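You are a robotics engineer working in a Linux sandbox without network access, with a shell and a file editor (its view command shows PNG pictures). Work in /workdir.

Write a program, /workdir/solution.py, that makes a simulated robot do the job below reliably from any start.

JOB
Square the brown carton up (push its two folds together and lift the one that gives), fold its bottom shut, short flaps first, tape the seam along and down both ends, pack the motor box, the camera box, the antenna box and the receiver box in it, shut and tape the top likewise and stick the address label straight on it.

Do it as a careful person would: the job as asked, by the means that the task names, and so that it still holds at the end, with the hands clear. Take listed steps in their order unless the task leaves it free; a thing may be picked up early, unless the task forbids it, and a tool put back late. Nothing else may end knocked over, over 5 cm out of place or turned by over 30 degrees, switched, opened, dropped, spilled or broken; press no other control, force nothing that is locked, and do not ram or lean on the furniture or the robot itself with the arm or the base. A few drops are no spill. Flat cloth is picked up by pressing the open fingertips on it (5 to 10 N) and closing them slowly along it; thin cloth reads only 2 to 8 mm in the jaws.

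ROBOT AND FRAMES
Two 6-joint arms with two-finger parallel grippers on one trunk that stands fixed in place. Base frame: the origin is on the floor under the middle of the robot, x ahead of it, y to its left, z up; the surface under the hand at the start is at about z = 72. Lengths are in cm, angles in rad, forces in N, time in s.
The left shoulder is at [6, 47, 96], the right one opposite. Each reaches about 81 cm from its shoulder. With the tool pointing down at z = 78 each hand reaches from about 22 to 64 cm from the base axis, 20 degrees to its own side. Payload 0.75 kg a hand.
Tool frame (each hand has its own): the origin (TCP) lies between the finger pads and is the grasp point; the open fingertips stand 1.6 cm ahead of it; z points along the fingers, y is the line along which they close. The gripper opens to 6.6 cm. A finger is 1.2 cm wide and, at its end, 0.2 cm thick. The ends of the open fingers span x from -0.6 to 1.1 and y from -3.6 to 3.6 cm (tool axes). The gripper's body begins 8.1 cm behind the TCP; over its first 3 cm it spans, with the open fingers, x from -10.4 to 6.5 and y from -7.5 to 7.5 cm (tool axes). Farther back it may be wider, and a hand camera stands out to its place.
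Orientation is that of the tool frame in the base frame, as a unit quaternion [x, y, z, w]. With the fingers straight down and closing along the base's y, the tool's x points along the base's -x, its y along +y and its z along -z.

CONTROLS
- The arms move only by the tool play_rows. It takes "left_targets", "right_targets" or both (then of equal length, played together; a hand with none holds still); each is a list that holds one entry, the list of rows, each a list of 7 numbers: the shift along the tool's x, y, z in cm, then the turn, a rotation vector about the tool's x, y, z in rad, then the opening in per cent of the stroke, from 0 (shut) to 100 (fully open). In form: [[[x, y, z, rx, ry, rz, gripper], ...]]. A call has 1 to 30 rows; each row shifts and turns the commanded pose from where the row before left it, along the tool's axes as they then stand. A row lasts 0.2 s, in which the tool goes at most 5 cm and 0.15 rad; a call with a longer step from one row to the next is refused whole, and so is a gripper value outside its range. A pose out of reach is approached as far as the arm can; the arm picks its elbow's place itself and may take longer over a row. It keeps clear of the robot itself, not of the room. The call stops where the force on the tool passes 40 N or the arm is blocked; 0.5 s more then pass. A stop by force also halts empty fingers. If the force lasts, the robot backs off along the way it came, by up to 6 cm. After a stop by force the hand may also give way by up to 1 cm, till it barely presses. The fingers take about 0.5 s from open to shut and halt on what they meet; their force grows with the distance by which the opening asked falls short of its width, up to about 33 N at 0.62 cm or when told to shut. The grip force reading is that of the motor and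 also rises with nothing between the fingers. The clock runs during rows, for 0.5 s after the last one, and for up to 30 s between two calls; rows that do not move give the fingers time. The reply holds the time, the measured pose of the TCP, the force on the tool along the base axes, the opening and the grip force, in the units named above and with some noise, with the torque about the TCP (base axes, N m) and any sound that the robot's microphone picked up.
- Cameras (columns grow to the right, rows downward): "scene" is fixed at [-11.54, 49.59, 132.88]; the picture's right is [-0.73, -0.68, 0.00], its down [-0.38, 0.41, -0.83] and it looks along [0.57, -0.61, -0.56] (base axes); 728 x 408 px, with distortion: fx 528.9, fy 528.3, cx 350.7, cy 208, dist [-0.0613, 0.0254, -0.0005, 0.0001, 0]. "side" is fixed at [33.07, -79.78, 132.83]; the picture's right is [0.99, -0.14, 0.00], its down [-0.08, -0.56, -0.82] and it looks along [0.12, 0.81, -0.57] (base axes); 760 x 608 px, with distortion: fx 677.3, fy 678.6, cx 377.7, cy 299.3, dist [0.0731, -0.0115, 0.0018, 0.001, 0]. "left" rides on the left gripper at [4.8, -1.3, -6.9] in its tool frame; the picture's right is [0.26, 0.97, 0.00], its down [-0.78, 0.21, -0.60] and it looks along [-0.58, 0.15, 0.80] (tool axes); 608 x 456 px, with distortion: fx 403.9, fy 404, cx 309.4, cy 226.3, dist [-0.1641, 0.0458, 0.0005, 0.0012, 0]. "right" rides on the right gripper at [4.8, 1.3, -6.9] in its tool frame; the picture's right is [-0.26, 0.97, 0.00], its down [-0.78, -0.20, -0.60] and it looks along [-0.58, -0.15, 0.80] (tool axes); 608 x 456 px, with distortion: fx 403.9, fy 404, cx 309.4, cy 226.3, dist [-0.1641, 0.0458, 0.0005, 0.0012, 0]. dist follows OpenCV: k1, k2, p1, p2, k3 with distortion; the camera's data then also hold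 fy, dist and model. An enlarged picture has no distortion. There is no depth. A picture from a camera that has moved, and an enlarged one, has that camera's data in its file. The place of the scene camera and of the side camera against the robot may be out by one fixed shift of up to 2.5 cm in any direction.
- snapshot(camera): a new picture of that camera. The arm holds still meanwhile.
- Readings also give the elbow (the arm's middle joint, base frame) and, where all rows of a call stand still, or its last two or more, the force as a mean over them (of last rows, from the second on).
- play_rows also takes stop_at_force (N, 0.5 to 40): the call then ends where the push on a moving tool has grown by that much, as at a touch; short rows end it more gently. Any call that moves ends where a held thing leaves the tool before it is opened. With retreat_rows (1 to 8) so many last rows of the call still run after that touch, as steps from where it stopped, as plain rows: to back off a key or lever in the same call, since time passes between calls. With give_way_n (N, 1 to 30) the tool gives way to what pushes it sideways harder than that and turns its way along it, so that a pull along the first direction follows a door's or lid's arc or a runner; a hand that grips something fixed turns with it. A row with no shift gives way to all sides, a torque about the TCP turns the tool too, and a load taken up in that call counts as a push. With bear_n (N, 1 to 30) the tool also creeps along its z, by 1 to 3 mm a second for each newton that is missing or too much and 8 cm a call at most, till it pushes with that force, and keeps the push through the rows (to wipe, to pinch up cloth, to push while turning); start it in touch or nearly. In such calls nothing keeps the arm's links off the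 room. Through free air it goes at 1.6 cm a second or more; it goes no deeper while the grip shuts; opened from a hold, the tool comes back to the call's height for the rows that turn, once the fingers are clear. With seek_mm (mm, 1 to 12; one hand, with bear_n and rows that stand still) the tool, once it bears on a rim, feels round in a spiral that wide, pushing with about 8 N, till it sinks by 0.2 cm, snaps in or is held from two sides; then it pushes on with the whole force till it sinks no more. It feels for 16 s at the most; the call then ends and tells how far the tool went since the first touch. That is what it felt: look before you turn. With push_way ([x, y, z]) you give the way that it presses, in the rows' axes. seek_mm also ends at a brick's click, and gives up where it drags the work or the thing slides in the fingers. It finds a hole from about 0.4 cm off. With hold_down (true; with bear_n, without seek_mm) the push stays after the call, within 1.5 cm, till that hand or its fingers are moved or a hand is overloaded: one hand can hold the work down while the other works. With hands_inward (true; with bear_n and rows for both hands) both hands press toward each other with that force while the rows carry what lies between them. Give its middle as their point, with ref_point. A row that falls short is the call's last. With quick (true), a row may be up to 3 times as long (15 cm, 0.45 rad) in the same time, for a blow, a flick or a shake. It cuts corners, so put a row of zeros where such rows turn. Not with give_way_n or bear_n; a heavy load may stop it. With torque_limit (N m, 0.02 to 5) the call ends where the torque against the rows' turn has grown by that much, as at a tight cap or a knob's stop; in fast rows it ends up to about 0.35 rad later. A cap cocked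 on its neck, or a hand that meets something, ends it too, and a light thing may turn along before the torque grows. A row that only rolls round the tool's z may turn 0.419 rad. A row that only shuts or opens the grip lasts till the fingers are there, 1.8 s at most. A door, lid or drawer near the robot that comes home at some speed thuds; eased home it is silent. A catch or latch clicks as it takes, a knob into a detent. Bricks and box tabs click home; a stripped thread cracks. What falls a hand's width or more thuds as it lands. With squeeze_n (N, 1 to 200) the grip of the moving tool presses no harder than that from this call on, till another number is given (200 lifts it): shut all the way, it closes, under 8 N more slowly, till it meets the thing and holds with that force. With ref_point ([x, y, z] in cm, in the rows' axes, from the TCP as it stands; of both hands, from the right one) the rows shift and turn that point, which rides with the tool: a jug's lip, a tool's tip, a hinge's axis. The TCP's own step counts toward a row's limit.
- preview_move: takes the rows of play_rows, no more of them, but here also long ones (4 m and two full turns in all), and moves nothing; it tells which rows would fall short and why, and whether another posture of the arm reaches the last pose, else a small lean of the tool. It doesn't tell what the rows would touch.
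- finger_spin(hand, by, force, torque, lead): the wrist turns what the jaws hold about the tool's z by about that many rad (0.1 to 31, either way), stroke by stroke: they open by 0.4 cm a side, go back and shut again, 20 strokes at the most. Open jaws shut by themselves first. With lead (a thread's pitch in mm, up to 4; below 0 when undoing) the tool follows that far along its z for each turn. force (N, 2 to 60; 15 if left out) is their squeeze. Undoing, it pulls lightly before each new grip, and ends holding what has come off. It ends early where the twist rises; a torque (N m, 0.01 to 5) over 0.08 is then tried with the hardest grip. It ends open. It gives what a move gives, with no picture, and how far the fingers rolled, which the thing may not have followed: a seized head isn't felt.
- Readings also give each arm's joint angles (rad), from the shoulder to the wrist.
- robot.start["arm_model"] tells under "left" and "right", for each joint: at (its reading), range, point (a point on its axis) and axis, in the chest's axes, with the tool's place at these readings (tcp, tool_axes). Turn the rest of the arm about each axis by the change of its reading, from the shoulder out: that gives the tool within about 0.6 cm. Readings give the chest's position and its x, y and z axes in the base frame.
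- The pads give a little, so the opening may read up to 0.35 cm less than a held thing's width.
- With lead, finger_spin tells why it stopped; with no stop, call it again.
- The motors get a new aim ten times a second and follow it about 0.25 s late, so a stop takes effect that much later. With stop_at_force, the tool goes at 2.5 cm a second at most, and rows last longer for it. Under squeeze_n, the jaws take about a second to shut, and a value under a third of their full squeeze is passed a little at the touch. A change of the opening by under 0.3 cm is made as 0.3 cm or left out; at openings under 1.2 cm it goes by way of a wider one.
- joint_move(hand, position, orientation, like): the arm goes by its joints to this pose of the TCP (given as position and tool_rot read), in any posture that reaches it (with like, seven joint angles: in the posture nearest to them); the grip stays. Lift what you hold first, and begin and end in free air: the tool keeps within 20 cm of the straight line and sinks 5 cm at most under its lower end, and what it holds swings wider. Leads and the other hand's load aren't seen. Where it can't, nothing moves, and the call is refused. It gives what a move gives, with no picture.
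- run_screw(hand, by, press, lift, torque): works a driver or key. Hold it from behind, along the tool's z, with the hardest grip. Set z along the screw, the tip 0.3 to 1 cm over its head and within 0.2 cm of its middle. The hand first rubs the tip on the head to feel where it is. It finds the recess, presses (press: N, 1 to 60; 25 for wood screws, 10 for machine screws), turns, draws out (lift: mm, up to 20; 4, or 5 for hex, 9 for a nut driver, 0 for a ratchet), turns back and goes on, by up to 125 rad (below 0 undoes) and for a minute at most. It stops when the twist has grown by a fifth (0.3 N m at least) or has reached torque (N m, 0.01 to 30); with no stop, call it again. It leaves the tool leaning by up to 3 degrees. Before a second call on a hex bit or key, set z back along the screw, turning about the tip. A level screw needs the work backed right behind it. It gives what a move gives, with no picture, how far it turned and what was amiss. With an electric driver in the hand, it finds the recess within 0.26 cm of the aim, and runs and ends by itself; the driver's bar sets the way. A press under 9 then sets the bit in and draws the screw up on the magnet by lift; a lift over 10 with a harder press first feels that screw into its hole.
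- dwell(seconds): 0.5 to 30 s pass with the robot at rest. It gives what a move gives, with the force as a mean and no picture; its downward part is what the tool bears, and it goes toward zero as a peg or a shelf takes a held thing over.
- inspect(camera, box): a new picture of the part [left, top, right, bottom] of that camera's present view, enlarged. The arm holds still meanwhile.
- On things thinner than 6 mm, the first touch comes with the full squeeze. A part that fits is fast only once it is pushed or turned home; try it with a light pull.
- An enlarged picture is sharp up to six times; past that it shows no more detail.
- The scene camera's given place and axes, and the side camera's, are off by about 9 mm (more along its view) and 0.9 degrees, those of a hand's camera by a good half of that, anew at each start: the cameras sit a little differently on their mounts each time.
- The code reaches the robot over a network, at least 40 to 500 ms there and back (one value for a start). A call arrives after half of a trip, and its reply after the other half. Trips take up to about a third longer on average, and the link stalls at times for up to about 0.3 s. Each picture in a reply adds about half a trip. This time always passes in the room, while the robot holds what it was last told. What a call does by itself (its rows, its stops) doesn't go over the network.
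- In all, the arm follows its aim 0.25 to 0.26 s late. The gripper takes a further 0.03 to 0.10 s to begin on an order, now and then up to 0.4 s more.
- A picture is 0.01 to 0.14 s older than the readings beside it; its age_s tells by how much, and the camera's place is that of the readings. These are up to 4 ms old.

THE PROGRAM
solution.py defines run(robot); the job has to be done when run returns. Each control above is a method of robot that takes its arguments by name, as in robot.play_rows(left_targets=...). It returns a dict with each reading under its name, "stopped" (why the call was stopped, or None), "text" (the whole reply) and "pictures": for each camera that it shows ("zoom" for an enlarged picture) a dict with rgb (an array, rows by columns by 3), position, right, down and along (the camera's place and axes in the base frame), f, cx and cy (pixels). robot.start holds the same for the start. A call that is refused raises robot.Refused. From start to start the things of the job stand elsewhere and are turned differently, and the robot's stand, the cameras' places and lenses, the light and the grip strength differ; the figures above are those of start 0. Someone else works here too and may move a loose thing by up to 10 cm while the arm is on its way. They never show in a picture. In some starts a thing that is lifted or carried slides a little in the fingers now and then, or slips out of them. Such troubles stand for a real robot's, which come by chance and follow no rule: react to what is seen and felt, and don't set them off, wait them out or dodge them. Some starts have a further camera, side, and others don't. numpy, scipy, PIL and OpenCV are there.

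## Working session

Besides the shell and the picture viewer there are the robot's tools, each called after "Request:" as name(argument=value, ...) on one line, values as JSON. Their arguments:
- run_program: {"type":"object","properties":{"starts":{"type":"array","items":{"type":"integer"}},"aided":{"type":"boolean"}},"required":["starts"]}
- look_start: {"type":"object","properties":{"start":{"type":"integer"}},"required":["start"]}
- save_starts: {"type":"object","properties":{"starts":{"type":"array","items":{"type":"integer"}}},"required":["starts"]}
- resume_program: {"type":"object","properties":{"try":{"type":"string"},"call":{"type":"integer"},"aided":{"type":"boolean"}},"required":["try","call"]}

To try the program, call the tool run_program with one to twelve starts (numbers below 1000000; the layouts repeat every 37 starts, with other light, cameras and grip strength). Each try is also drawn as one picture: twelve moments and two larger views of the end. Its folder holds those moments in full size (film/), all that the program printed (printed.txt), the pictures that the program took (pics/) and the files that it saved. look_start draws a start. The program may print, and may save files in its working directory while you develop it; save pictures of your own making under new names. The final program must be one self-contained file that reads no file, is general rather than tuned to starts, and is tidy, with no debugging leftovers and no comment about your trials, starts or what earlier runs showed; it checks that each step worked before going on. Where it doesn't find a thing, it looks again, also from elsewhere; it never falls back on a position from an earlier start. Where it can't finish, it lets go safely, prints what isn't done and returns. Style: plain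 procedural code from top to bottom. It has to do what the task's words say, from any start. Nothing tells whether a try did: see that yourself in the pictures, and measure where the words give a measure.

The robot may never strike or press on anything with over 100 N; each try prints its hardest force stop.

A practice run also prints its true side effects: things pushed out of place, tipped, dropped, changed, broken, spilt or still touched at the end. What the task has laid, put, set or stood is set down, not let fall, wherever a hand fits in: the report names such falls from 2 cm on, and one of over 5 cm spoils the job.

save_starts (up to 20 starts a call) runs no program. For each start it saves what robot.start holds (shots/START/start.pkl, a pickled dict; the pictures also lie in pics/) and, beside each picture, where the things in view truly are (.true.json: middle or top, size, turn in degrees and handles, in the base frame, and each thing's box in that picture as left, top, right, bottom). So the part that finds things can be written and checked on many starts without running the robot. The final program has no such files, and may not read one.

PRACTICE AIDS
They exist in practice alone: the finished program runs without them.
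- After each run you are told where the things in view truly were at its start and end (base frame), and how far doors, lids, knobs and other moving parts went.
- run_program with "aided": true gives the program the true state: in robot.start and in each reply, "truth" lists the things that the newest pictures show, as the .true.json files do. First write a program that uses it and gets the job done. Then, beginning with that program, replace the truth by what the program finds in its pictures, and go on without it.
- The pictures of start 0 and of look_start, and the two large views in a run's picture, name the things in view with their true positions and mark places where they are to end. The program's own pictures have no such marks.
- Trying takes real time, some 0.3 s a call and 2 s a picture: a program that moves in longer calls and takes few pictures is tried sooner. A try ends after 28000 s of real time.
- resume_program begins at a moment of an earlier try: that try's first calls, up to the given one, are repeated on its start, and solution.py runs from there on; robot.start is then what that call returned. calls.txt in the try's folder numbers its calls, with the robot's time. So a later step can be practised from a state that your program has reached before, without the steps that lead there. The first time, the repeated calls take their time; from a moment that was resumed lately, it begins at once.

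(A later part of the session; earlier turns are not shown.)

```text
truly, at the start (base frame, cm): brown carton middle [45.3, -10.0, 72.2], turned -114.0 degrees; motor box middle [32.4, 22.5, 74.0], turned -51.0 degrees; brown carton inside top [41.2, -8.1, 79.8], turned -114.0 degrees; camera box middle [53.2, 9.5, 73.8], turned 67.0 degrees; antenna box middle [40.9, 22.4, 73.4], turned 74.0 degrees; receiver box middle [43.4, 9.9, 73.2], turned 29.0 degrees; address label middle [50.0, 23.4, 79.5], turned -89.0 degrees; brown carton back wall middle [39.2, -23.7, 73.1], turned to 178.0 degrees (shut 90.0, open 0.0); brown carton back bottom flap middle [31.1, -20.0, 73.1], turned to 0.0 degrees (shut 90.0, open 0.0); brown carton front bottom flap middle [37.2, -6.3, 72.2], turned to 0.0 degrees (shut 90.0, open 0.0); brown carton left wall middle [46.7, -6.8, 72.8], turned to 2.0 degrees (shut 90.0, open 0.0); brown carton left bottom flap middle [39.0, -3.3, 72.8], turned to 0.0 degrees (shut 90.0, open 0.0); brown carton right wall middle [37.8, -26.9, 72.4], turned to 2.0 degrees (shut 90.0, open 0.0); brown carton right bottom flap middle [30.0, -23.4, 72.4], turned to -0.0 degrees (shut 90.0, open 0.0); brown carton back top flap middle [47.3, -27.3, 73.1], turned to 0.0 degrees (shut 90.0, open 0.0); brown carton front top flap middle [53.4, -13.6, 72.2], turned to 0.0 degrees (shut 90.0, open 0.0)
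truly, at the end (base frame, cm): brown carton middle [46.8, -13.2, 77.2], turned -88.0 degrees; motor box middle [42.8, -11.3, 74.6], turned 91.0 degrees; brown carton inside top [39.1, -13.4, 72.8], turned -88.0 degrees; camera box middle [35.5, -12.0, 74.4], turned 92.0 degrees; antenna box middle [42.7, -19.1, 74.1], turned -93.0 degrees; receiver box middle [36.7, -18.7, 73.9], turned 91.0 degrees; address label middle [35.4, -13.4, 82.5], turned -177.0 degrees; brown carton right top flap middle [39.3, -20.9, 81.9], turned to 90.5 degrees (shut 90.0, open 0.0); brown carton right wall middle [39.5, -24.7, 77.2], turned to 89.2 degrees (shut 90.0, open 0.0); brown carton back top flap middle [35.3, -13.8, 82.3], turned to 90.4 degrees (shut 90.0, open 0.0); brown carton front top flap middle [43.0, -13.3, 82.3], turned to 90.3 degrees (shut 90.0, open 0.0); label feeder middle [53.8, 23.4, 75.7], turned -89.0 degrees; brown carton back wall middle [31.4, -13.9, 77.2], turned to 90.8 degrees (shut 90.0, open 0.0); brown carton right bottom flap middle [39.3, -20.9, 72.5], turned to 89.7 degrees (shut 90.0, open 0.0); red tape gun middle [55.2, -44.8, 74.9], turned -8.0 degrees; brown carton left top flap middle [38.9, -6.2, 81.7], turned to 92.8 degrees (shut 90.0, open 0.0)
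truly, parts that move: brown carton back wall turns from 90 (shut) to 0 (open) degrees: 178 at the start, 45 to 178 on the way, 90.8 at the end; brown carton back bottom flap turns from 90 (shut) to 0 (open) degrees: 0 at the start, 0 to 90.5 on the way, 90 at the end; brown carton front bottom flap turns from 90 (shut) to 0 (open) degrees: 0 at the start, 0 to 90.6 on the way, 90 at the end; brown carton left wall turns from 90 (shut) to 0 (open) degrees: 2 at the start, 2 to 135 on the way, 89.2 at the end; brown carton left bottom flap turns from 90 (shut) to 0 (open) degrees: 0 at the start, 0 to 172 on the way, 89.7 at the end; brown carton right wall turns from 90 (shut) to 0 (open) degrees: 2 at the start, 2 to 135 on the way, 89.2 at the end; brown carton right bottom flap turns from 90 (shut) to 0 (open) degrees: -0 at the start, -0 to 172 on the way, 89.7 at the end; brown carton back top flap turns from 90 (shut) to 0 (open) degrees: 0 at the start, -66.4 to 90.5 on the way, 90.4 at the end
park box: the left hand does not hold the motor box

start 1024: the program ran to its end; ended at 1449 s after 698 calls; force stops 0; side effects: none; picture: runs/149_start1024/film.png
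truly, at the start (base frame, cm): brown carton middle [50.4, -17.5, 72.2], turned -131.0 degrees; motor box middle [32.6, 16.4, 74.0], turned 100.0 degrees; brown carton inside top [47.1, -14.6, 79.8], turned -131.0 degrees; camera box middle [34.1, 3.1, 73.8], turned 0.0 degrees; antenna box middle [46.6, 7.1, 73.4], turned -36.0 degrees; receiver box middle [31.8, -6.1, 73.2], turned -50.0 degrees; address label middle [57.1, 7.3, 79.5], turned -91.0 degrees; brown carton back wall middle [40.5, -28.8, 73.1], turned to 178.0 degrees (shut 90.0, open 0.0); brown carton right wall middle [38.2, -31.4, 72.4], turned to 2.0 degrees (shut 90.0, open 0.0); brown carton back top flap middle [47.2, -34.6, 73.1], turned to 0.0 degrees (shut 90.0, open 0.0); brown carton back bottom flap middle [33.8, -22.9, 73.1], turned to 0.0 degrees (shut 90.0, open 0.0); brown carton right top flap middle [44.6, -37.0, 72.4], turned to -0.0 degrees (shut 90.0, open 0.0); brown carton right bottom flap middle [31.8, -25.8, 72.4], turned to -0.0 degrees (shut 90.0, open 0.0); brown carton left wall middle [52.7, -14.9, 72.8], turned to 2.0 degrees (shut 90.0, open 0.0); brown carton front top flap middle [57.1, -23.4, 72.2], turned to 0.0 degrees (shut 90.0, open 0.0); brown carton front bottom flap middle [43.8, -11.7, 72.2], turned to 0.0 degrees (shut 90.0, open 0.0)
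truly, at the end (base frame, cm): brown carton middle [47.1, -9.3, 77.2], turned -85.0 degrees; motor box middle [43.4, -7.7, 74.6], turned -90.0 degrees; brown carton inside top [39.4, -9.9, 72.8], turned -85.0 degrees; camera box middle [36.2, -8.5, 74.4], turned -87.0 degrees; antenna box middle [43.6, -15.2, 74.1], turned -88.0 degrees; receiver box middle [37.2, -15.5, 73.9], turned 93.0 degrees; address label middle [35.5, -9.9, 82.5], turned -176.0 degrees; brown carton right top flap middle [40.0, -17.4, 81.7], turned to 92.7 degrees (shut 90.0, open 0.0); brown carton right wall middle [40.3, -21.2, 77.2], turned to 89.2 degrees (shut 90.0, open 0.0); brown carton back top flap middle [35.6, -10.4, 82.3], turned to 90.5 degrees (shut 90.0, open 0.0); brown carton front top flap middle [43.3, -9.6, 82.3], turned to 90.5 degrees (shut 90.0, open 0.0); brown carton right bottom flap middle [40.0, -17.4, 72.5], turned to 89.7 degrees (shut 90.0, open 0.0); brown carton back wall middle [31.8, -10.7, 77.2], turned to 90.8 degrees (shut 90.0, open 0.0); red tape gun middle [49.3, -62.9, 74.9], turned 2.0 degrees
truly, parts that move: brown carton back wall turns from 90 (shut) to 0 (open) degrees: 178 at the start, 45 to 178 on the way, 90.8 at the end; brown carton right wall turns from 90 (shut) to 0 (open) degrees: 2 at the start, 2 to 135 on the way, 89.2 at the end; brown carton back top flap turns from 90 (shut) to 0 (open) degrees: 0 at the start, -70.3 to 90.6 on the way, 90.5 at the end; brown carton back bottom flap turns from 90 (shut) to 0 (open) degrees: 0 at the start, 0 to 90.8 on the way, 90 at the end; brown carton right top flap turns from 90 (shut) to 0 (open) degrees: -0 at the start, -0 to 147 on the way, 92.7 at the end; brown carton right bottom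 flap turns from 90 (shut) to 0 (open) degrees: -0 at the start, -0 to 172 on the way, 89.7 at the end; brown carton left wall turns from 90 (shut) to 0 (open) degrees: 2 at the start, 2 to 135 on the way, 89.2 at the end; brown carton front top flap turns from 90 (shut) to 0 (open) degrees: 0 at the start, -64.1 to 90.7 on the way, 90.5 at the end
tape half: the tape does not run along the seam and down the end

start 1025: the program ran to its end; ended at 1333 s after 663 calls; force stops 0; side effects: none; picture: runs/149_start1025/film.png
truly, at the start (base frame, cm): brown carton middle [48.0, -17.0, 72.2], turned -96.0 degrees; motor box middle [34.0, 14.2, 74.0], turned 84.0 degrees; brown carton inside top [43.6, -16.5, 79.8], turned -96.0 degrees; camera box middle [33.6, 5.9, 73.8], turned -122.0 degrees; antenna box middle [41.4, 14.4, 73.4], turned -93.0 degrees; receiver box middle [45.7, 5.7, 73.2], turned 0.0 degrees; address label middle [52.9, 13.3, 79.5], turned -89.0 degrees; label feeder middle [56.7, 13.4, 75.7], turned -89.0 degrees; brown carton back wall middle [46.6, -31.9, 73.1], turned to 178.0 degrees (shut 90.0, open 0.0); brown carton back bottom flap middle [37.7, -31.0, 73.1], turned to 0.0 degrees (shut 90.0, open 0.0); brown carton right wall middle [46.2, -35.4, 72.4], turned to 2.0 degrees (shut 90.0, open 0.0); brown carton right bottom flap middle [37.8, -34.6, 72.4], turned to -0.0 degrees (shut 90.0, open 0.0); brown carton back top flap middle [55.4, -32.7, 73.1], turned to 0.0 degrees (shut 90.0, open 0.0); brown carton right top flap middle [54.7, -36.2, 72.4], turned to -0.0 degrees (shut 90.0, open 0.0); brown carton front bottom flap middle [39.2, -16.1, 72.2], turned to 0.0 degrees (shut 90.0, open 0.0);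 brown carton left wall middle [48.4, -13.5, 72.8], turned to 2.0 degrees (shut 90.0, open 0.0)
truly, at the end (base frame, cm): brown carton middle [44.3, -9.6, 77.2], turned -87.0 degrees; motor box middle [40.6, -7.7, 74.6], turned -180.0 degrees; brown carton inside top [36.6, -9.9, 72.8], turned -87.0 degrees; camera box middle [33.5, -8.8, 74.3], turned 93.0 degrees; antenna box middle [40.5, -15.6, 74.1], turned -91.0 degrees; receiver box middle [34.5, -15.7, 73.9], turned -89.0 degrees; address label middle [33.2, -9.3, 82.5], turned -178.0 degrees; brown carton right top flap middle [36.9, -17.4, 81.9], turned to 90.7 degrees (shut 90.0, open 0.0); brown carton right wall middle [37.1, -21.2, 77.2], turned to 89.2 degrees (shut 90.0, open 0.0); brown carton back top flap middle [32.8, -10.3, 82.3], turned to 90.4 degrees (shut 90.0, open 0.0); brown carton front top flap middle [40.5, -9.7, 82.3], turned to 90.3 degrees (shut 90.0, open 0.0); brown carton back wall middle [29.0, -10.4, 77.2], turned to 90.8 degrees (shut 90.0, open 0.0); red tape gun middle [47.7, -61.9, 74.9], turned -3.0 degrees; brown carton left top flap middle [36.3, -2.6, 81.7], turned to 92.7 degrees (shut 90.0, open 0.0)
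truly, parts that move: brown carton back wall turns from 90 (shut) to 0 (open) degrees: 178 at the start, 45 to 178 on the way, 90.8 at the end; brown carton back bottom flap turns from 90 (shut) to 0 (open) degrees: 0 at the start, 0 to 90.5 on the way, 90 at the end; brown carton right wall turns from 90 (shut) to 0 (open) degrees: 2 at the start, 2 to 135 on the way, 89.2 at the end; brown carton right bottom flap turns from 90 (shut) to 0 (open) degrees: -0 at the start, -0 to 172 on the way, 89.7 at the end; brown carton back top flap turns from 90 (shut) to 0 (open) degrees: 0 at the start, -68.8 to 90.5 on the way, 90.4 at the end; brown carton right top flap turns from 90 (shut) to 0 (open) degrees: -0 at the start, -0 to 147.2 on the way, 90.7 at the end; brown carton front bottom flap turns from 90 (shut) to 0 (open) degrees: 0 at the start, 0 to 90.6 on the way, 90 at the end; brown carton left wall turns from 90 (shut) to 0 (open) degrees: 2 at the start, 2 to 135 on the way, 89.2 at the end

start 1026: the program ran to its end; ended at 1779 s after 701 calls; force stops 0; side effects: none; picture: runs/149_start1026/film.png
truly, at the start (base frame, cm): brown carton middle [37.9, -20.5, 72.2], turned -66.0 degrees; motor box middle [30.3, 16.6, 74.0], turned 118.0 degrees; brown carton inside top [33.8, -22.3, 79.8], turned -66.0 degrees; camera box middle [36.7, 7.0, 73.8], turned 93.0 degrees; antenna box middle [34.5, -1.2, 73.4], turned -14.0 degrees; receiver box middle [47.8, 0.4, 73.2], turned -59.0 degrees; address label middle [46.1, 12.3, 79.5], turned -80.0 degrees; brown carton back wall middle [44.0, -34.1, 73.1], turned to 178.0 degrees (shut 90.0, open 0.0); brown carton right wall middle [45.5, -37.3, 72.4], turned to 2.0 degrees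 (shut 90.0, open 0.0); brown carton back bottom flap middle [35.9, -37.8, 73.1], turned to 0.0 degrees (shut 90.0, open 0.0); brown carton right bottom flap middle [37.7, -40.8, 72.4], turned to -0.0 degrees (shut 90.0, open 0.0); brown carton back top flap middle [52.1, -30.5, 73.1], turned to 0.0 degrees (shut 90.0, open 0.0); brown carton right top flap middle [53.2, -33.8, 72.4], turned to -0.0 degrees (shut 90.0, open 0.0); label feeder middle [49.9, 12.9, 75.7], turned -80.0 degrees; red tape gun middle [44.2, -55.7, 74.9], turned 26.0 degrees; brown carton front bottom flap middle [29.8, -24.1, 72.2], turned to 0.0 degrees (shut 90.0, open 0.0)
truly, at the end (base frame, cm): brown carton middle [43.9, -10.0, 77.2], turned -89.0 degrees; motor box middle [39.9, -8.0, 74.6], turned -88.0 degrees; brown carton inside top [36.2, -10.2, 72.8], turned -89.0 degrees; camera box middle [32.7, -8.8, 74.4], turned 92.0 degrees; address label middle [32.8, -9.4, 82.5], turned 180.0 degrees; brown carton right top flap middle [36.3, -17.7, 81.7], turned to 92.6 degrees (shut 90.0, open 0.0); brown carton right wall middle [36.5, -21.5, 77.2], turned to 88.8 degrees (shut 90.0, open 0.0); red tape gun middle [45.3, -55.0, 74.9], turned 27.0 degrees; brown carton back top flap middle [32.3, -10.5, 82.3], turned to 90.5 degrees (shut 90.0, open 0.0); brown carton front top flap middle [40.1, -10.1, 82.3], turned to 90.5 degrees (shut 90.0, open 0.0); brown carton right bottom flap middle [36.3, -17.7, 72.5], turned to 89.7 degrees (shut 90.0, open 0.0); brown carton back wall middle [28.5, -10.6, 77.2], turned to 91.2 degrees (shut 90.0, open 0.0); label feeder middle [49.9, 13.0, 75.7], turned -80.0 degrees
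truly, parts that move: brown carton back wall turns from 90 (shut) to 0 (open) degrees: 178 at the start, 45 to 178 on the way, 91.2 at the end; brown carton right wall turns from 90 (shut) to 0 (open) degrees: 2 at the start, 2 to 135 on the way, 88.8 at the end; brown carton back bottom flap turns from 90 (shut) to 0 (open) degrees: 0 at the start, 0 to 90.6 on the way, 90 at the end; brown carton right bottom flap turns from 90 (shut) to 0 (open) degrees: -0 at the start, -0 to 172 on the way, 89.7 at the end; brown carton back top flap turns from 90 (shut) to 0 (open) degrees: 0 at the start, -70.2 to 90.6 on the way, 90.5 at the end; brown carton right top flap turns from 90 (shut) to 0 (open) degrees: -0 at the start, -0 to 147 on the way, 92.6 at the end; brown carton front bottom flap turns from 90 (shut) to 0 (open) degrees: 0 at the start, 0 to 90.6 on the way, 90 at the end; brown carton left wall turns from 90 (shut) to 0 (open) degrees: 2 at the start, 2 to 135 on the way, 88.8 at the end
park box: the receiver box is no longer where it was

start 1027: the program ran to its end; ended at 1388 s after 638 calls; force stops 0; side effects: none; picture: runs/149_start1027/film.png
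truly, at the start (base frame, cm): brown carton middle [47.1, -15.1, 72.2], turned -105.0 degrees; motor box middle [31.9, 13.5, 74.0], turned 77.0 degrees; brown carton inside top [42.8, -13.9, 79.8], turned -105.0 degrees; camera box middle [31.5, 1.0, 73.8], turned -100.0 degrees; antenna box middle [44.8, 14.6, 73.4], turned -59.0 degrees; receiver box middle [45.7, 2.8, 73.2], turned 97.0 degrees; address label middle [58.4, 5.6, 79.5], turned -96.0 degrees; brown carton back wall middle [43.2, -29.6, 73.1], turned to 178.0 degrees (shut 90.0, open 0.0); brown carton front bottom flap middle [38.5, -12.8, 72.2], turned to 0.0 degrees (shut 90.0, open 0.0); brown carton left wall middle [48.0, -11.7, 72.8], turned to 2.0 degrees (shut 90.0, open 0.0); brown carton back bottom flap middle [34.6, -27.3, 73.1], turned to 0.0 degrees (shut 90.0, open 0.0); brown carton left bottom flap middle [39.8, -9.5, 72.8], turned to 0.0 degrees (shut 90.0, open 0.0); brown carton right wall middle [42.2, -33.0, 72.4], turned to 2.0 degrees (shut 90.0, open 0.0); brown carton right bottom flap middle [34.1, -30.7, 72.4], turned to -0.0 degrees (shut 90.0, open 0.0); brown carton front top flap middle [55.7, -17.4, 72.2], turned to 0.0 degrees (shut 90.0, open 0.0); brown carton back top flap middle [51.7, -31.9, 73.1], turned to 0.0 degrees (shut 90.0, open 0.0)
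truly, at the end (base frame, cm): brown carton middle [46.7, -10.2, 77.2], turned -88.0 degrees; motor box middle [42.8, -8.6, 74.6], turned -2.0 degrees; brown carton inside top [39.0, -10.4, 72.8], turned -88.0 degrees; camera box middle [35.6, -9.3, 74.4], turned 92.0 degrees; antenna box middle [43.0, -16.6, 74.1], turned -91.0 degrees; receiver box middle [36.6, -16.4, 73.9], turned 91.0 degrees; address label middle [35.7, -9.6, 82.5], turned -178.0 degrees; brown carton right top flap middle [39.2, -17.9, 81.8], turned to 91.3 degrees (shut 90.0, open 0.0); brown carton right wall middle [39.4, -21.7, 77.2], turned to 89.1 degrees (shut 90.0, open 0.0); red tape gun middle [46.2, -48.9, 74.9], turned 1.0 degrees; brown carton back top flap middle [35.1, -10.8, 82.3], turned to 90.4 degrees (shut 90.0, open 0.0); brown carton front top flap middle [42.9, -10.3, 82.3], turned to 90.3 degrees (shut 90.0, open 0.0); brown carton back wall middle [31.3, -11.0, 77.2], turned to 90.9 degrees (shut 90.0, open 0.0); brown carton left top flap middle [38.8, -3.2, 81.7], turned to 93.5 degrees (shut 90.0, open 0.0)
truly, parts that move: brown carton back wall turns from 90 (shut) to 0 (open) degrees: 178 at the start, 45 to 178 on the way, 90.9 at the end; brown carton front bottom flap turns from 90 (shut) to 0 (open) degrees: 0 at the start, 0 to 90.8 on the way, 90 at the end; brown carton left wall turns from 90 (shut) to 0 (open) degrees: 2 at the start, 2 to 135 on the way, 89.1 at the end; brown carton back bottom flap turns from 90 (shut) to 0 (open) degrees: 0 at the start, 0 to 90.8 on the way, 90 at the end; brown carton left bottom flap turns from 90 (shut) to 0 (open) degrees: 0 at the start, 0 to 172 on the way, 89.7 at the end; brown carton right wall turns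 from 90 (shut) to 0 (open) degrees: 2 at the start, 2 to 135 on the way, 89.1 at the end; brown carton right bottom flap turns from 90 (shut) to 0 (open) degrees: -0 at the start, -0 to 172 on the way, 89.7 at the end; brown carton front top flap turns from 90 (shut) to 0 (open) degrees: 0 at the start, -68.2 to 90.6 on the way, 90.3 at the end

start 1028: the program ran to its end; ended at 1583 s after 657 calls; force stops 0; side effects: none; picture: runs/149_start1028/film.png
truly, at the start (base frame, cm): brown carton middle [40.0, -5.9, 72.2], turned -66.0 degrees; motor box middle [32.7, 23.3, 74.0], turned -11.0 degrees; brown carton inside top [36.0, -7.7, 79.8], turned -66.0 degrees; camera box middle [51.3, 15.0, 73.8], turned -97.0 degrees; antenna box middle [43.5, 19.6, 73.4], turned 68.0 degrees; receiver box middle [32.7, 12.5, 73.2], turned -14.0 degrees; address label middle [63.3, 15.8, 79.5], turned -75.0 degrees; brown carton left bottom flap middle [30.8, -6.2, 72.8], turned to 0.0 degrees (shut 90.0, open 0.0); brown carton front bottom flap middle [31.9, -9.5, 72.2], turned to 0.0 degrees (shut 90.0, open 0.0); brown carton left wall middle [38.6, -2.7, 72.8], turned to 2.0 degrees (shut 90.0, open 0.0); brown carton left top flap middle [46.3, 0.8, 72.8], turned to 0.0 degrees (shut 90.0, open 0.0); brown carton back bottom flap middle [38.1, -23.2, 73.1], turned to 0.0 degrees (shut 90.0, open 0.0); brown carton back wall middle [46.2, -19.6, 73.1], turned to 178.0 degrees (shut 90.0, open 0.0); brown carton front top flap middle [48.1, -2.2, 72.2], turned to 0.0 degrees (shut 90.0, open 0.0); brown carton right bottom flap middle [39.9, -26.2, 72.4], turned to -0.0 degrees (shut 90.0, open 0.0); brown carton right wall middle [47.6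, -22.8, 72.4], turned to 2.0 degrees (shut 90.0, open 0.0)
truly, at the end (base frame, cm): brown carton middle [47.3, -10.3, 77.2], turned -88.0 degrees; motor box middle [44.0, -9.4, 74.5], turned 177.0 degrees; brown carton inside top [39.7, -10.6, 72.8], turned -88.0 degrees; camera box middle [36.7, -9.9, 74.3], turned 92.0 degrees; antenna box middle [43.8, -16.8, 74.1], turned 92.0 degrees; receiver box middle [37.6, -16.5, 73.9], turned 92.0 degrees; address label middle [36.2, -10.5, 82.5], turned -180.0 degrees; brown carton right top flap middle [39.9, -18.1, 81.7], turned to 92.6 degrees (shut 90.0, open 0.0); brown carton right wall middle [40.1, -21.9, 77.2], turned to 89.1 degrees (shut 90.0, open 0.0); red tape gun middle [51.0, -47.4, 74.9], turned 11.0 degrees; brown carton back top flap middle [35.8, -11.0, 82.3], turned to 90.5 degrees (shut 90.0, open 0.0); brown carton front top flap middle [43.5, -10.5, 82.3], turned to 90.5 degrees (shut 90.0, open 0.0); brown carton back wall middle [32.0, -11.1, 77.2], turned to 90.9 degrees (shut 90.0, open 0.0); brown carton left top flap middle [39.4, -3.3, 81.5], turned to 96.6 degrees (shut 90.0, open 0.0)
truly, parts that move: brown carton left bottom flap turns from 90 (shut) to 0 (open) degrees: 0 at the start, 0 to 172 on the way, 89.7 at the end; brown carton front bottom flap turns from 90 (shut) to 0 (open) degrees: 0 at the start, 0 to 90.7 on the way, 90 at the end; brown carton left wall turns from 90 (shut) to 0 (open) degrees: 2 at the start, 2 to 135 on the way, 89.1 at the end; brown carton left top flap turns from 90 (shut) to 0 (open) degrees: 0 at the start, 0 to 172 on the way, 96.6 at the end; brown carton back bottom flap turns from 90 (shut) to 0 (open) degrees: 0 at the start, 0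 to 90.8 on the way, 90 at the end; brown carton back wall turns from 90 (shut) to 0 (open) degrees: 178 at the start, 45 to 178 on the way, 90.9 at the end; brown carton front top flap turns from 90 (shut) to 0 (open) degrees: 0 at the start, -65.1 to 90.7 on the way, 90.5 at the end; brown carton right bottom flap turns from 90 (shut) to 0 (open) degrees: -0 at the start, -0 to 172 on the way, 89.7 at the end
tape half: stopped in row 5 (right hand): the held thing left the tool; the commanded pose is now the measured one
```

```bash
cd /workdir; python3 dev/tabs.py 149; python3 dev/ends.py 149; cat dev/ends.py; ls runs/149_start1020/pics | head -40; cat src/4_find.py
```

```text
import sys,glob,cv2,numpy as np
ims=[]
for d in sorted(glob.glob(f'/workdir/runs/{sys.argv[1]}_start*')):
    f=cv2.imread(d+'/film.png'); h=f.shape[0]
    a=f[600:1000]
    a=cv2.resize(a,None,fx=0.5,fy=0.5,interpolation=cv2.INTER_AREA); cv2.putText(a,d.split('start')[1],(4,18),0,0.6,(0,255,255),2); ims.append(a)
while len(ims)%2: ims.append(ims[0]*0)
H=max(i.shape[0] for i in ims); ims=[np.pad(i,((0,H-i.shape[0]),(0,0),(0,0))) for i in ims]
cv2.imwrite('/workdir/dev/ends.png',np.vstack([np.hstack(ims[i:i+2]) for i in range(0,len(ims),2)]))
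000_left.json
000_left.png
000_right.json
000_right.png
000_scene.json
000_scene.png
000_side.json
000_side.png
004_left.json
004_left.png
005_right.json
005_right.png
007_left.json
007_left.png
008_right.json
008_right.png
011_left.json
011_left.png
012_right.json
012_right.png
014_left.json
014_left.png
015_right.json
015_right.png
018_left.json
018_left.png
019_right.json
019_right.png
021_left.json
021_left.png
022_right.json
022_right.png
026_left.json
026_left.png
027_right.json
027_right.png
030_left.json
030_left.png
031_right.json
031_right.png
# ---------------------------------------------------------------- looking

SIGHT = {hand: frame(vec(-0.43, -0.12 * SIDE[hand], 0.9), Y) for hand in HANDS}
SURVEY = {
    "left": [(0.78, 0.15, 1.3, 0.42, 1.1, 1.03), (0.77, 0.53, 0.82, 0.11, 1.68, 0.44), (0.65, 0.6, 1.08, 0.06, 1.23, -0.9),
             (0.86, 0.19, 1.18, -0.58, 1.79, -1.64), (0.99, 0.34, 1.65, -1.13, 1.08, -0.97), (0.91, 0.19, 1.77, -0.53, 0.74, -0.89),
             (-0.03, 0.02, 1.83, 0.98, 1.67, 0.28), (-0.45, 0.14, 2.23, 1.61, 1.62, 0.32)],
    "right": [(0.82, 0.2, 1.48, -0.1, 1.56, 1.27), (0.21, 0.03, 1.75, 0.89, 1.37, 1.0), (-0.14, 0.06, 1.6, 1.15, 1.26, 1.27),
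              (-0.36, 0.51, 1.62, 1.42, 1.83, 0.97), (-0.44, 0.07, 1.52, 0.26, 2.0, -0.37), (0.16, 0.02, 2.07, 0.86, 1.04, -0.89),
              (0.74, 0.12, 1.47, -0.1, 1.21, -0.61), (0.64, 0.59, 0.84, 0.22, 1.54, -0.29)]}


def viewpoint(hand, point, far, around, used, line):
    """The nearest free posture from which a hand's camera sees a point, not close to the places used before.

    Where a line is given, the camera looks along it from its own end if it can.
    """
    options = []
    for slope, azimuth, roll in itertools.product((48, 60, 72), range(0, 360, 30), range(0, 360, 30)):
        eye = point + far * (cos(slope) * heading(azimuth) + sin(slope) * Z)
        tool = frame(point - eye, heading(roll + 15)) @ SIGHT[hand].T
        q = inverse(hand, eye - tool @ LENS[hand], tool)
        if q is not None and ease(hand, q) > 0.2 and abs(q[3]) < 2 and all(norm(eye - other) > far / 2 for other in used):
            askew = 0.01 * abs(slope - 60) if line is None else 0.05 * slope + 0.04 * abs(wrap(azimuth - bearing(SIDE[hand] * line)))
            options.append((effort(q, ARM[hand]["q"]) + askew, eye, q))
    other_arm = cKDTree(np.vstack(body(OTHER[hand], around, OPEN)))
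    for _, eye, q in sorted(options, key=lambda option: option[0]):
        sight = np.linspace(point, eye, 12)
        if (room(hand, q, OPEN) > 3 and other_arm.query(np.vstack(body(hand, q, OPEN) + [sight[4:]]))[0].min() > 5.5
                and gap(sight[2:], ("carton", "gun")) > 1):
            return q, eye
    return None, None


def locate(name, find, hands, point, far, line=None):
    """Look at a point with some hands' cameras till `find` makes out the thing, each time from elsewhere and farther off."""
    used, views = [], []
    for more in (0, 6, 14, 20):
        postures = {hand: ARM[hand]["q"] if hand in hands or busy(hand) else REST for hand in HANDS}
        ready = []
        for hand in hands:
            q, eye = viewpoint(hand, point, far + more, postures[OTHER[hand]], used, line)
            if q is not None:
                postures[hand], ready, used = q, ready + [hand], used + [eye]
        travel({hand: (q, OPEN) for hand, q in postures.items() if not busy(hand)})
        views = [view for view in views if view["hand"] not in ready] + [picture(hand) for hand in ready]
        if views and find(views, 12 + more):
            return views
    raise Trouble(f"the {name} is not to be seen")


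def look_round():
    """Calibrate the arms from pictures all round the table and find the things in them."""
    WORLD["unseen"] = [block((50, 0, TABLE), np.eye(3), (80, 200, 22)), block((80, 0, TABLE), np.eye(3), (36, 200, 56))]
    views = []
    for order in (1, -1):
        for postures in list(zip(*SURVEY.values()))[::order]:
            travel({hand: (np.array(q) - (0, 0.1 * (order < 0), 0, 0, 0, 0), OPEN) for hand, q in zip(HANDS, postures)})
            views += [picture(hand) for hand in HANDS]
        points = calibrate(views)
        if points is not None:
            break
    else:
        raise Trouble("the pictures do not show enough to calibrate the arms")
    searches = {"label": (find_label, "left", vec(55, 16, LABEL_HEIGHT), 22), "gun": (find_gun, "right", vec(50, -55, TABLE), 22),
                "flat carton": (find_flat_carton, "right", vec(44, -22, TABLE), 22)}
    searches.update({name: (partial(find_box, name), "left", vec(43, 12, TABLE), 32) for name in BOXES})
    for name, (find, hand, middle, radius) in searches.items():
        if not find(views, middle, radius):
            locate(name, lambda views, _: find(views, middle, radius), [hand], middle, 42)
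    del WORLD["unseen"]
    WORLD["leaflet"] = [find_leaflet(points)]
```

View /workdir/dev/tabs.png

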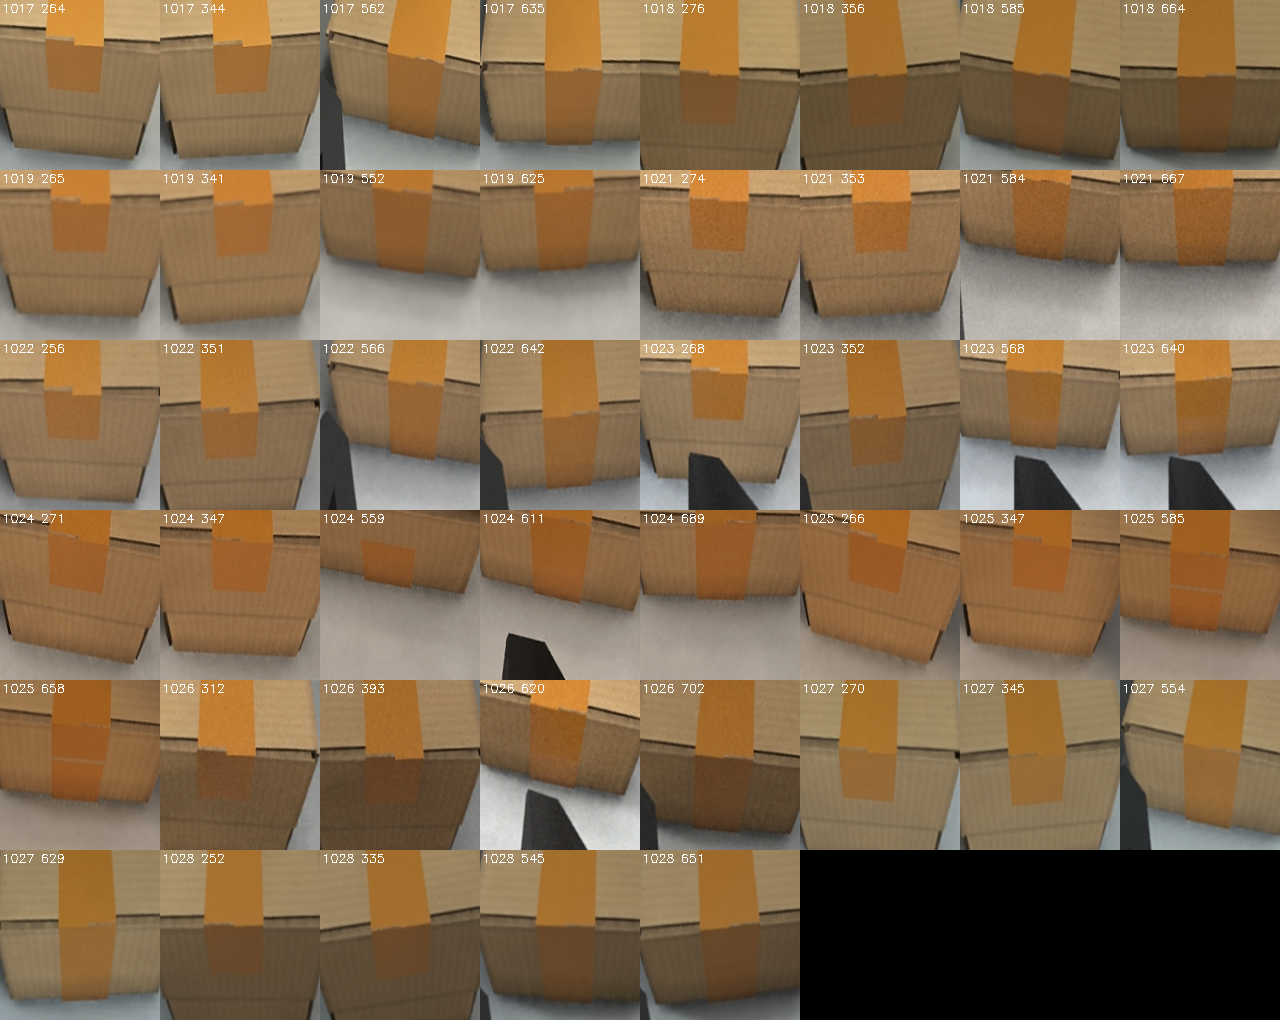

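View /workdir/runs/149_start1020/film.png

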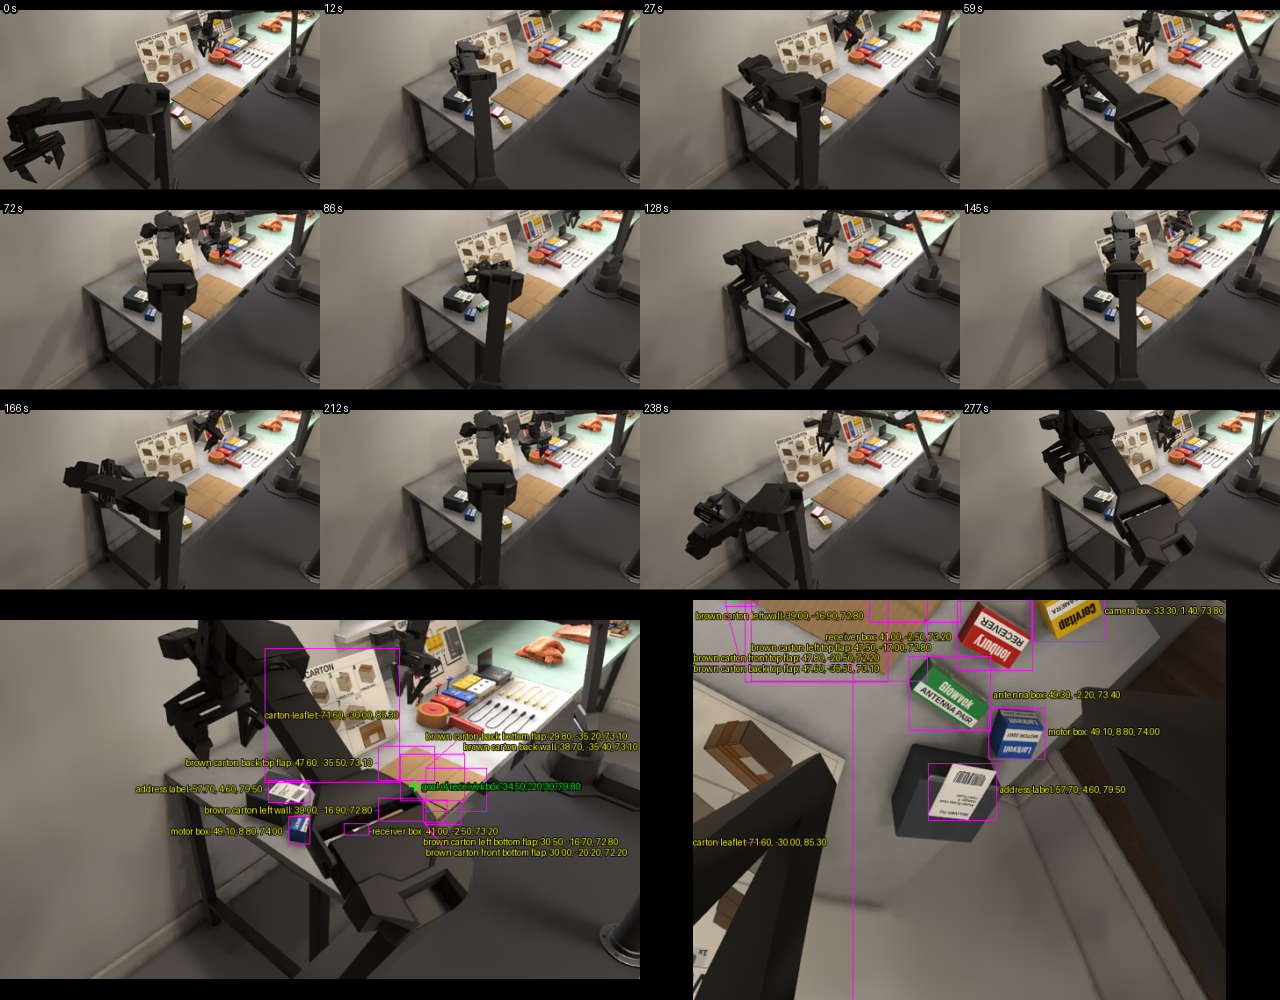

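```bash
cd /workdir; cat src/3_things.py; sed -n 200,260p src/2_sight.py; python3 - <<'P'
import cv2,glob,numpy as np
fs=sorted(glob.glob('runs/149_start1020/pics/*right.png'))[1:13]
ims=[cv2.resize(cv2.imread(f),(420,315),interpolation=cv2.INTER_AREA) for f in fs]
for f,i in zip(fs,ims): cv2.putText(i,f[-13:],(4,16),0,0.5,(0,255,255),1)
cv2.imwrite('dev/o.png',np.vstack([np.hstack(ims[i:i+3]) for i in range(0,12,3)]))
P
```

```text
# ---------------------------------------------------------------- the things

BOXES = {"motor box": ("blue box", (5.2, 5.2, 4.0)), "camera box": ("yellow box", (5.6, 4.4, 3.6)),
         "antenna box": ("green box", (9.2, 3.8, 2.8)), "receiver box": ("red box", (6.6, 4.4, 2.4))}
LENGTH, BREADTH, HEIGHT, CARD, TOP = 22.74, 15.66, 10.1, 0.36, 5.3
SHORT_FLAP, LONG_FLAP = 6.84, 7.6
FLAPS = ("near", "right", "far", "left")
UNFOLDED = dict.fromkeys((*FLAPS, "under"), 0)
LABEL_HEIGHT, GUN_HEIGHT = 79.5, 74.9
CIRCLE = np.array([heading(angle) for angle in range(0, 360, 20)])


def placed(x, y, z, yaw, parts):
    """Blocks given as (middle, size) in a thing's own axes, put in the base frame."""
    axes = turn(Z, yaw)
    return [block(vec(x, y, z) + axes @ middle, axes, size) for middle, size in parts]


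def find_box(name, views, middle, radius):
    """Look for a box within a radius of a point on the surface that it stands on."""
    colour, size = BOXES[name]

    def parts(x, y, yaw):
        return placed(x, y, middle[2], yaw, [(Z * size[2] / 2, size)])

    guess = spot(views, middle[2] + size[2] - 0.5, [(colour, 0, 0, *size[:2], 1), (colour, 0, 0, size[0] + 5, size[1] + 5, -1)],
                 middle, radius, range(0, 180, 10))
    guesses = [guess + (0, 0, more) for more in (0, 45, 90, 135)]
    found, quality = fit(views, lambda *x: [(colour, [corners(part) for part in parts(*x)])], guesses, (0.6, 0.6, 10), 0.3)
    if quality < 0.2 or not in_view(views, parts(*found)):
        return False
    WORLD[name], JOB[name] = parts(*found), (vec(*found[:2], middle[2]), found[2])
    return True


def flat_carton(x, y, yaw):
    return placed(x, y, TABLE, yaw, [((0, 0, 0.45), (36.3, HEIGHT, 0.9)), ((-3.7, 0, 0.2), (28.9, HEIGHT + 2 * SHORT_FLAP, 0.4)),
                                     ((-7.4, 0, 0.2), (21.5, HEIGHT + 2 * LONG_FLAP, 0.4)),
                                     ((7.4, 0, 1.1), (21.5, HEIGHT + 2 * LONG_FLAP, 0.4))])


def find_flat_carton(views, middle, radius):
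    guess = spot(views, TABLE + 0.7, [("brown", 0, 0, 36, 25, 1), ("brown", 0, 0, 42, 31, -0.5)], middle, radius, range(-160, -19, 5))
    found, quality = fit(views, lambda *x: [("brown", [corners(part) for part in flat_carton(*x)])], guess, (1, 1, 3))
    if quality < 0.75 or not in_view(views, flat_carton(*found)):
        return False
    WORLD["carton"], JOB["flat carton"] = flat_carton(*found), (vec(*found[:2], TABLE), found[2])
    return True


def carton_frame(carton):
    """The middle of the carton and its axes: along the seam, across it, and toward the flaps that are worked on."""
    u, place = heading(carton["yaw"]), vec(carton["x"], carton["y"], TABLE)
    if carton["lying"]:
        return place + BREADTH / 2 * (cos(carton["shear"]) * u + sin(carton["shear"]) * Z), np.column_stack([u, Z, np.cross(u, Z)])
    return place + Z * (HEIGHT / 2 + (0.2 if carton["under"] else LONG_FLAP)), turn(Z, carton["yaw"])


def carton_faces(carton):
    """The walls and flaps as quadrangles; a flap's angle is 0 in line with its wall and 90 when shut."""
    slant = heading(carton["shear"]) * BREADTH / 2
    folds = [X * LENGTH / 2 * a + slant * b for a, b in ((-1, -1), (1, -1), (1, 1), (-1, 1), (-1, -1))]
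    faces = []
    for a, b, depth, flap in zip(folds, folds[1:], (LONG_FLAP, SHORT_FLAP) * 2, FLAPS):
        along = unit(b - a)
        inward = vec(-along[1], along[0], 0)
        faces.append([a - Z * HEIGHT / 2, b - Z * HEIGHT / 2, b + Z * HEIGHT / 2, a + Z * HEIGHT / 2])
        for way, angle in ((Z, carton[flap]), (-Z, carton["under"])):
            hinge = way * (HEIGHT / 2 + 0.4 * max(sin(angle), 0))
            rim = hinge + depth * (way * cos(angle) + inward * sin(angle))
            faces.append([a + 0.5 * along + hinge, b - 0.5 * along + hinge, b - 0.5 * along + rim, a + 0.5 * along + rim])
    middle, axes = carton_frame(carton)
    return middle + np.array(faces) @ axes.T


def set_carton(**changes):
    """Note what is known of the carton, and keep the arms clear of it."""
    carton = JOB["carton"] = {**JOB.get("carton", {}), **changes}
    axes = turn(Z, carton["yaw"])
    local = carton_faces(carton).reshape(-1, 3) @ axes
    WORLD["carton"] = [block(axes @ (local.min(0) + local.max(0)) / 2, axes, np.ptp(local, axis=0))]


def find_carton(free, views, radius):
    """Fit the squared carton's place, and the angles named in `free`, to the pictures."""
    names = [name for name in ("x", "y", "yaw", *free) if name not in FLAPS]
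    carton, steps = dict(JOB["carton"]), (1.5, 1.5, 5, 12)[:len(names)]

    def model(*values, **changes):
        faces = carton_faces({**carton, **dict(zip(names, values)), **changes})
        return [("carton", [*faces, faces[::3].reshape(-1, 3)])]

    guess = vec(*[carton[name] for name in names])
    around = [guess + np.pad((*heading(way)[:2] * radius * 0.6, yaw), (0, len(names) - 3)) for way in (0, 90, 180, 270) for yaw in (-30, 30)]
    around += [guess + (0, aside, 0, 30 - guess[3]) for aside in (-8, 0, 8) if "shear" in free]
    for guesses, least in ((guess, 0.88), ([guess, *around], 0.77)):
        found, quality = fit(views, model, guesses, steps)
        flaps = [flap for flap in FLAPS if flap in free]
        for flap in flaps * 2:
            expected = JOB["carton"][flap]
            carton[flap] = max(expected + np.arange(-180, 181, 6), key=lambda angle: -1e9 if not -95 < angle < 100 else
                               agreement(views, model(*found, **{flap: angle}))[0] - 2 * abs(angle - expected))
            found, quality = fit(views, model, found, np.divide(steps, 2)) if flap == flaps[-1] else (found, quality)
        if quality > least and all(found[3:] < 100):
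            set_carton(**{**carton, **dict(zip(names, found)), "match": agreement(views, model(*found))[0]})
            return in_view(views, WORLD["carton"])
    return False


def find_label(views, middle, radius, least=0.45):
    """Look for the label on its feeder; its yaw points toward the feeder."""
    def parts(x, y, yaw):
        return placed(x, y, LABEL_HEIGHT, yaw, [((0, 0, 0), (9, 6, 0.05)), ((4.15, 0, -3.75), (10.9, 11.7, 7.5))])

    patches = [("white", 1.5, 0, 6, 6, 1.5), ("dark", 7.2, 0, 5, 11.5, 1), ("dark", 2, 4.5, 6, 2.6, 0.5), ("dark", 2, -4.5, 6, 2.6, 0.5)]
    guess = spot(views, LABEL_HEIGHT, patches, middle, radius, range(-50, 51, 5))
    found, quality = fit(views, lambda *x: [(colour, [corners(part)]) for colour, part in zip(("white", "dark"), parts(*x))],
                         guess, (0.6, 0.6, 4))
    if quality < least or not in_view(views, parts(*found)[:1]):
        return False
    WORLD["label"], WORLD["feeder"] = parts(*found)[:1], placed(*found[:2], LABEL_HEIGHT, found[2], [((3.8, 0, -3.75), (12, 11.8, 7.5))])
    JOB["label"] = vec(*found[:2], LABEL_HEIGHT), found[2]
    return True


def gun_frame(origin, yaw, up):
    """The origin and axes of the lying tape gun: x runs from the handle to the roller, z points up (1) or down (-1) from its open side."""
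    return origin, turn(Z, yaw) * (1, up, up)


def gun_layers(origin, axes):
    """The tape gun's coloured parts as seen from above; where its side plate lies on top, it hides most of the roll."""
    def drum(radius, low, high):
        points = np.vstack([vec(3.85, 1, z * axes[2, 2]) + radius * CIRCLE for z in (low, high)])
        points[:, 1] = points[:, 1].clip(min=-9 if axes[2, 2] > 0 else 2.3)
        return origin + points @ axes.T

    handle = corners(block(origin + axes @ vec(-8.55, -1.6, 0), axes, (12.6, 2.1, 3.4)))
    return [("red", [drum(3.55, 2.4, 2.5), handle]), ("orange", [drum(5.4, -2.4, 2.4)])]


def gun_parts(origin, axes):
    parts = [((-8.5, -1.6, 0), (12.8, 2.2, 3.6)), ((3.85, 1, 0), (10.7, 6, 5.8)), ((3.85, 1, 0), (6, 10.7, 5.8)), ((11.4, -3.2, 0), (8.6, 6.1, 5.8))]
    return [block(origin + axes @ middle, axes, size) for middle, size in parts]


def fit_gun(views, origin, yaw, up):
    """The gun's place near a guess, and how well it fits."""
    def model(x, y, yaw):
        return gun_layers(*gun_frame(vec(x, y, GUN_HEIGHT), yaw, up))

    (x, y, yaw), quality = fit(views, model, (*origin[:2], yaw), (0.6, 0.6, 3), 0.2)
    return (vec(x, y, GUN_HEIGHT), yaw, up), quality


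def set_gun(place):
    JOB["gun"], WORLD["gun"] = place, gun_parts(*gun_frame(*place))


def find_gun(views, middle, radius):
    """Look for the tape gun within a radius of a point; once it has slipped from the hand, it may lie any way and on either side."""
    rolls = {1: [("red", 3.85, 1, 5, 5, 1), ("orange", 3.85, 1, 11, 11, 1.5)], -1: [("red", 3.85, -3.3, 4, 2, 0.5), ("orange", 3.85, -4.5, 9, 4, 1)]}
    sides, widest = ((1, -1), 180) if "gun slipped" in JOB else ((1,), 60)
    fits = []
    for up in sides:
        patches = rolls[up] + [("red", -8.5, -1.6 * up, 12, 2, 1), ("red", -8.5, -1.6 * up, 14, 7, -1)]
        *origin, yaw = spot(views, TABLE + 4.5, patches, middle, radius, range(-widest, widest, 5))
        fits.append(fit_gun(views, origin, yaw, up))
    place, quality = max(fits, key=lambda found: agreement(views, gun_layers(*gun_frame(*found[0])))[0])
    if quality < 0.4 or not in_view(views, gun_parts(*gun_frame(*place))[:2]):
        return False
    set_gun(place)
    return True


def find_leaflet(points):
    """The tall leaflet at the back, as a block behind the leaning plane that holds the most landmarks."""
    points = np.array([point for point in points if point[0] > 55 and abs(point[1] + 15) < 45 and gap(point[None]) > 1.8]).reshape(-1, 3)
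    planes = []
    for yaw in range(-40, 41, 2):
        depths = points @ turn(Z, yaw) @ turn(Y, 20) @ X
        planes += [(np.sum(np.abs(depths - depth) < 0.6), yaw, depth) for depth in depths[::10]]
    count, yaw, depth = max(planes, default=(0, 0, 0))
    if count < 40:
        return block((80, -15, TABLE), np.eye(3), (36, 70, 56))
    axes = turn(Z, yaw) @ turn(Y, 20)
    local = points @ axes
    left = np.percentile(local[np.abs(local[:, 0] - depth) < 0.6, 1], 95) + 3
    foot = (TABLE - depth * axes[2, 0]) / axes[2, 2]
    return block(axes @ vec(depth + 10, left - 23, foot + 13), axes, (20, 46, 32))


    """The values for which a model's shapes best cover their colours, and their mean tint there.

    The bonus makes up for print and glare, which leave parts of a thing without its colour.
    """
    guesses, steps = np.atleast_2d(guesses).astype(float), np.diag(steps)
    views = [view for view in views if agreement([view], model(*guesses[0]))[1] > 40]

    def misfit(x):
        total, count = agreement(views, model(*x @ steps))
        return -total - bonus * count

    def improve(x, size):
        simplex = x + np.vstack([0 * x, size * np.eye(len(x))])
        return minimize(misfit, x, method="Nelder-Mead", options=dict(initial_simplex=simplex, xatol=0.04, fatol=np.inf, maxfev=250)).x

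    best = min((improve(x, 1) for x in guesses @ np.linalg.inv(steps)), key=misfit)
    best = improve(improve(best, -0.6), 0.25) @ steps
    total, count = agreement(views, model(*best))
    return best, total / (count + 100)


def in_view(views, parts):
    """Whether the pictures between them show most of the corners of some blocks."""
    points = np.vstack([corners(part) for part in parts])
    shown = np.zeros(len(points), bool)
    for view in views:
        columns, rows = np.clip(project(view, points) + 1, 0, np.add(view["hidden"].shape[::-1], 1)).astype(int).T
        shown |= ~np.pad(view["hidden"], 1, constant_values=True)[rows, columns]
    return shown.mean() >= 0.7


def spot(views, height, patches, middle, radius, yaws):
    """Search the plane at a height for a pattern of coloured rectangles (colour, x, y, length, width, weight).

    Returns x, y and yaw of the best place within a radius of the middle.
    """
    cell, rim = 0.5, int(max(np.hypot(abs(x) + length / 2, abs(y) + wide / 2) for _, x, y, length, wide, _ in patches) * 2) + 1
    line = np.arange(-int(radius / cell) - rim, int(radius / cell) + rim + 1) * cell
    ground = np.stack(np.meshgrid(middle[0] + line, middle[1] + line, [height], indexing="ij"), -1)[:, :, 0]
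    pixels = [((project(view, ground) - 0.5) / 2).astype(np.float32) for view in views]
    maps = {}
    for colour in {patch[0] for patch in patches}:
        layers = [cv2.remap(tint(view, colour), where, None, cv2.INTER_LINEAR) for view, where in zip(views, pixels)]
        maps[colour] = sum(layers) / (sum(np.abs(layer) for layer in layers) + 0.5)
    near = np.stack(np.meshgrid(*[np.arange(-rim, rim + 1) * cell] * 2, indexing="ij"), -1)
    outside = np.hypot(*np.meshgrid(line, line)) > radius
    found = []
    for yaw in yaws:
        local, score = near @ turn(Z, yaw)[:2, :2], 0
        for colour, x, y, length, wide, weight in patches:
            inside = (np.abs(local - (x, y)) < (length / 2, wide / 2)).all(-1).astype(np.float32)
            score = score + weight * cv2.filter2D(maps[colour], -1, inside / inside.sum())
        i, j = np.unravel_index(np.argmax(score - 99 * outside), outside.shape)
        found.append((score[i, j], *ground[i, j, :2], yaw))
    return np.array(max(found)[1:])
```

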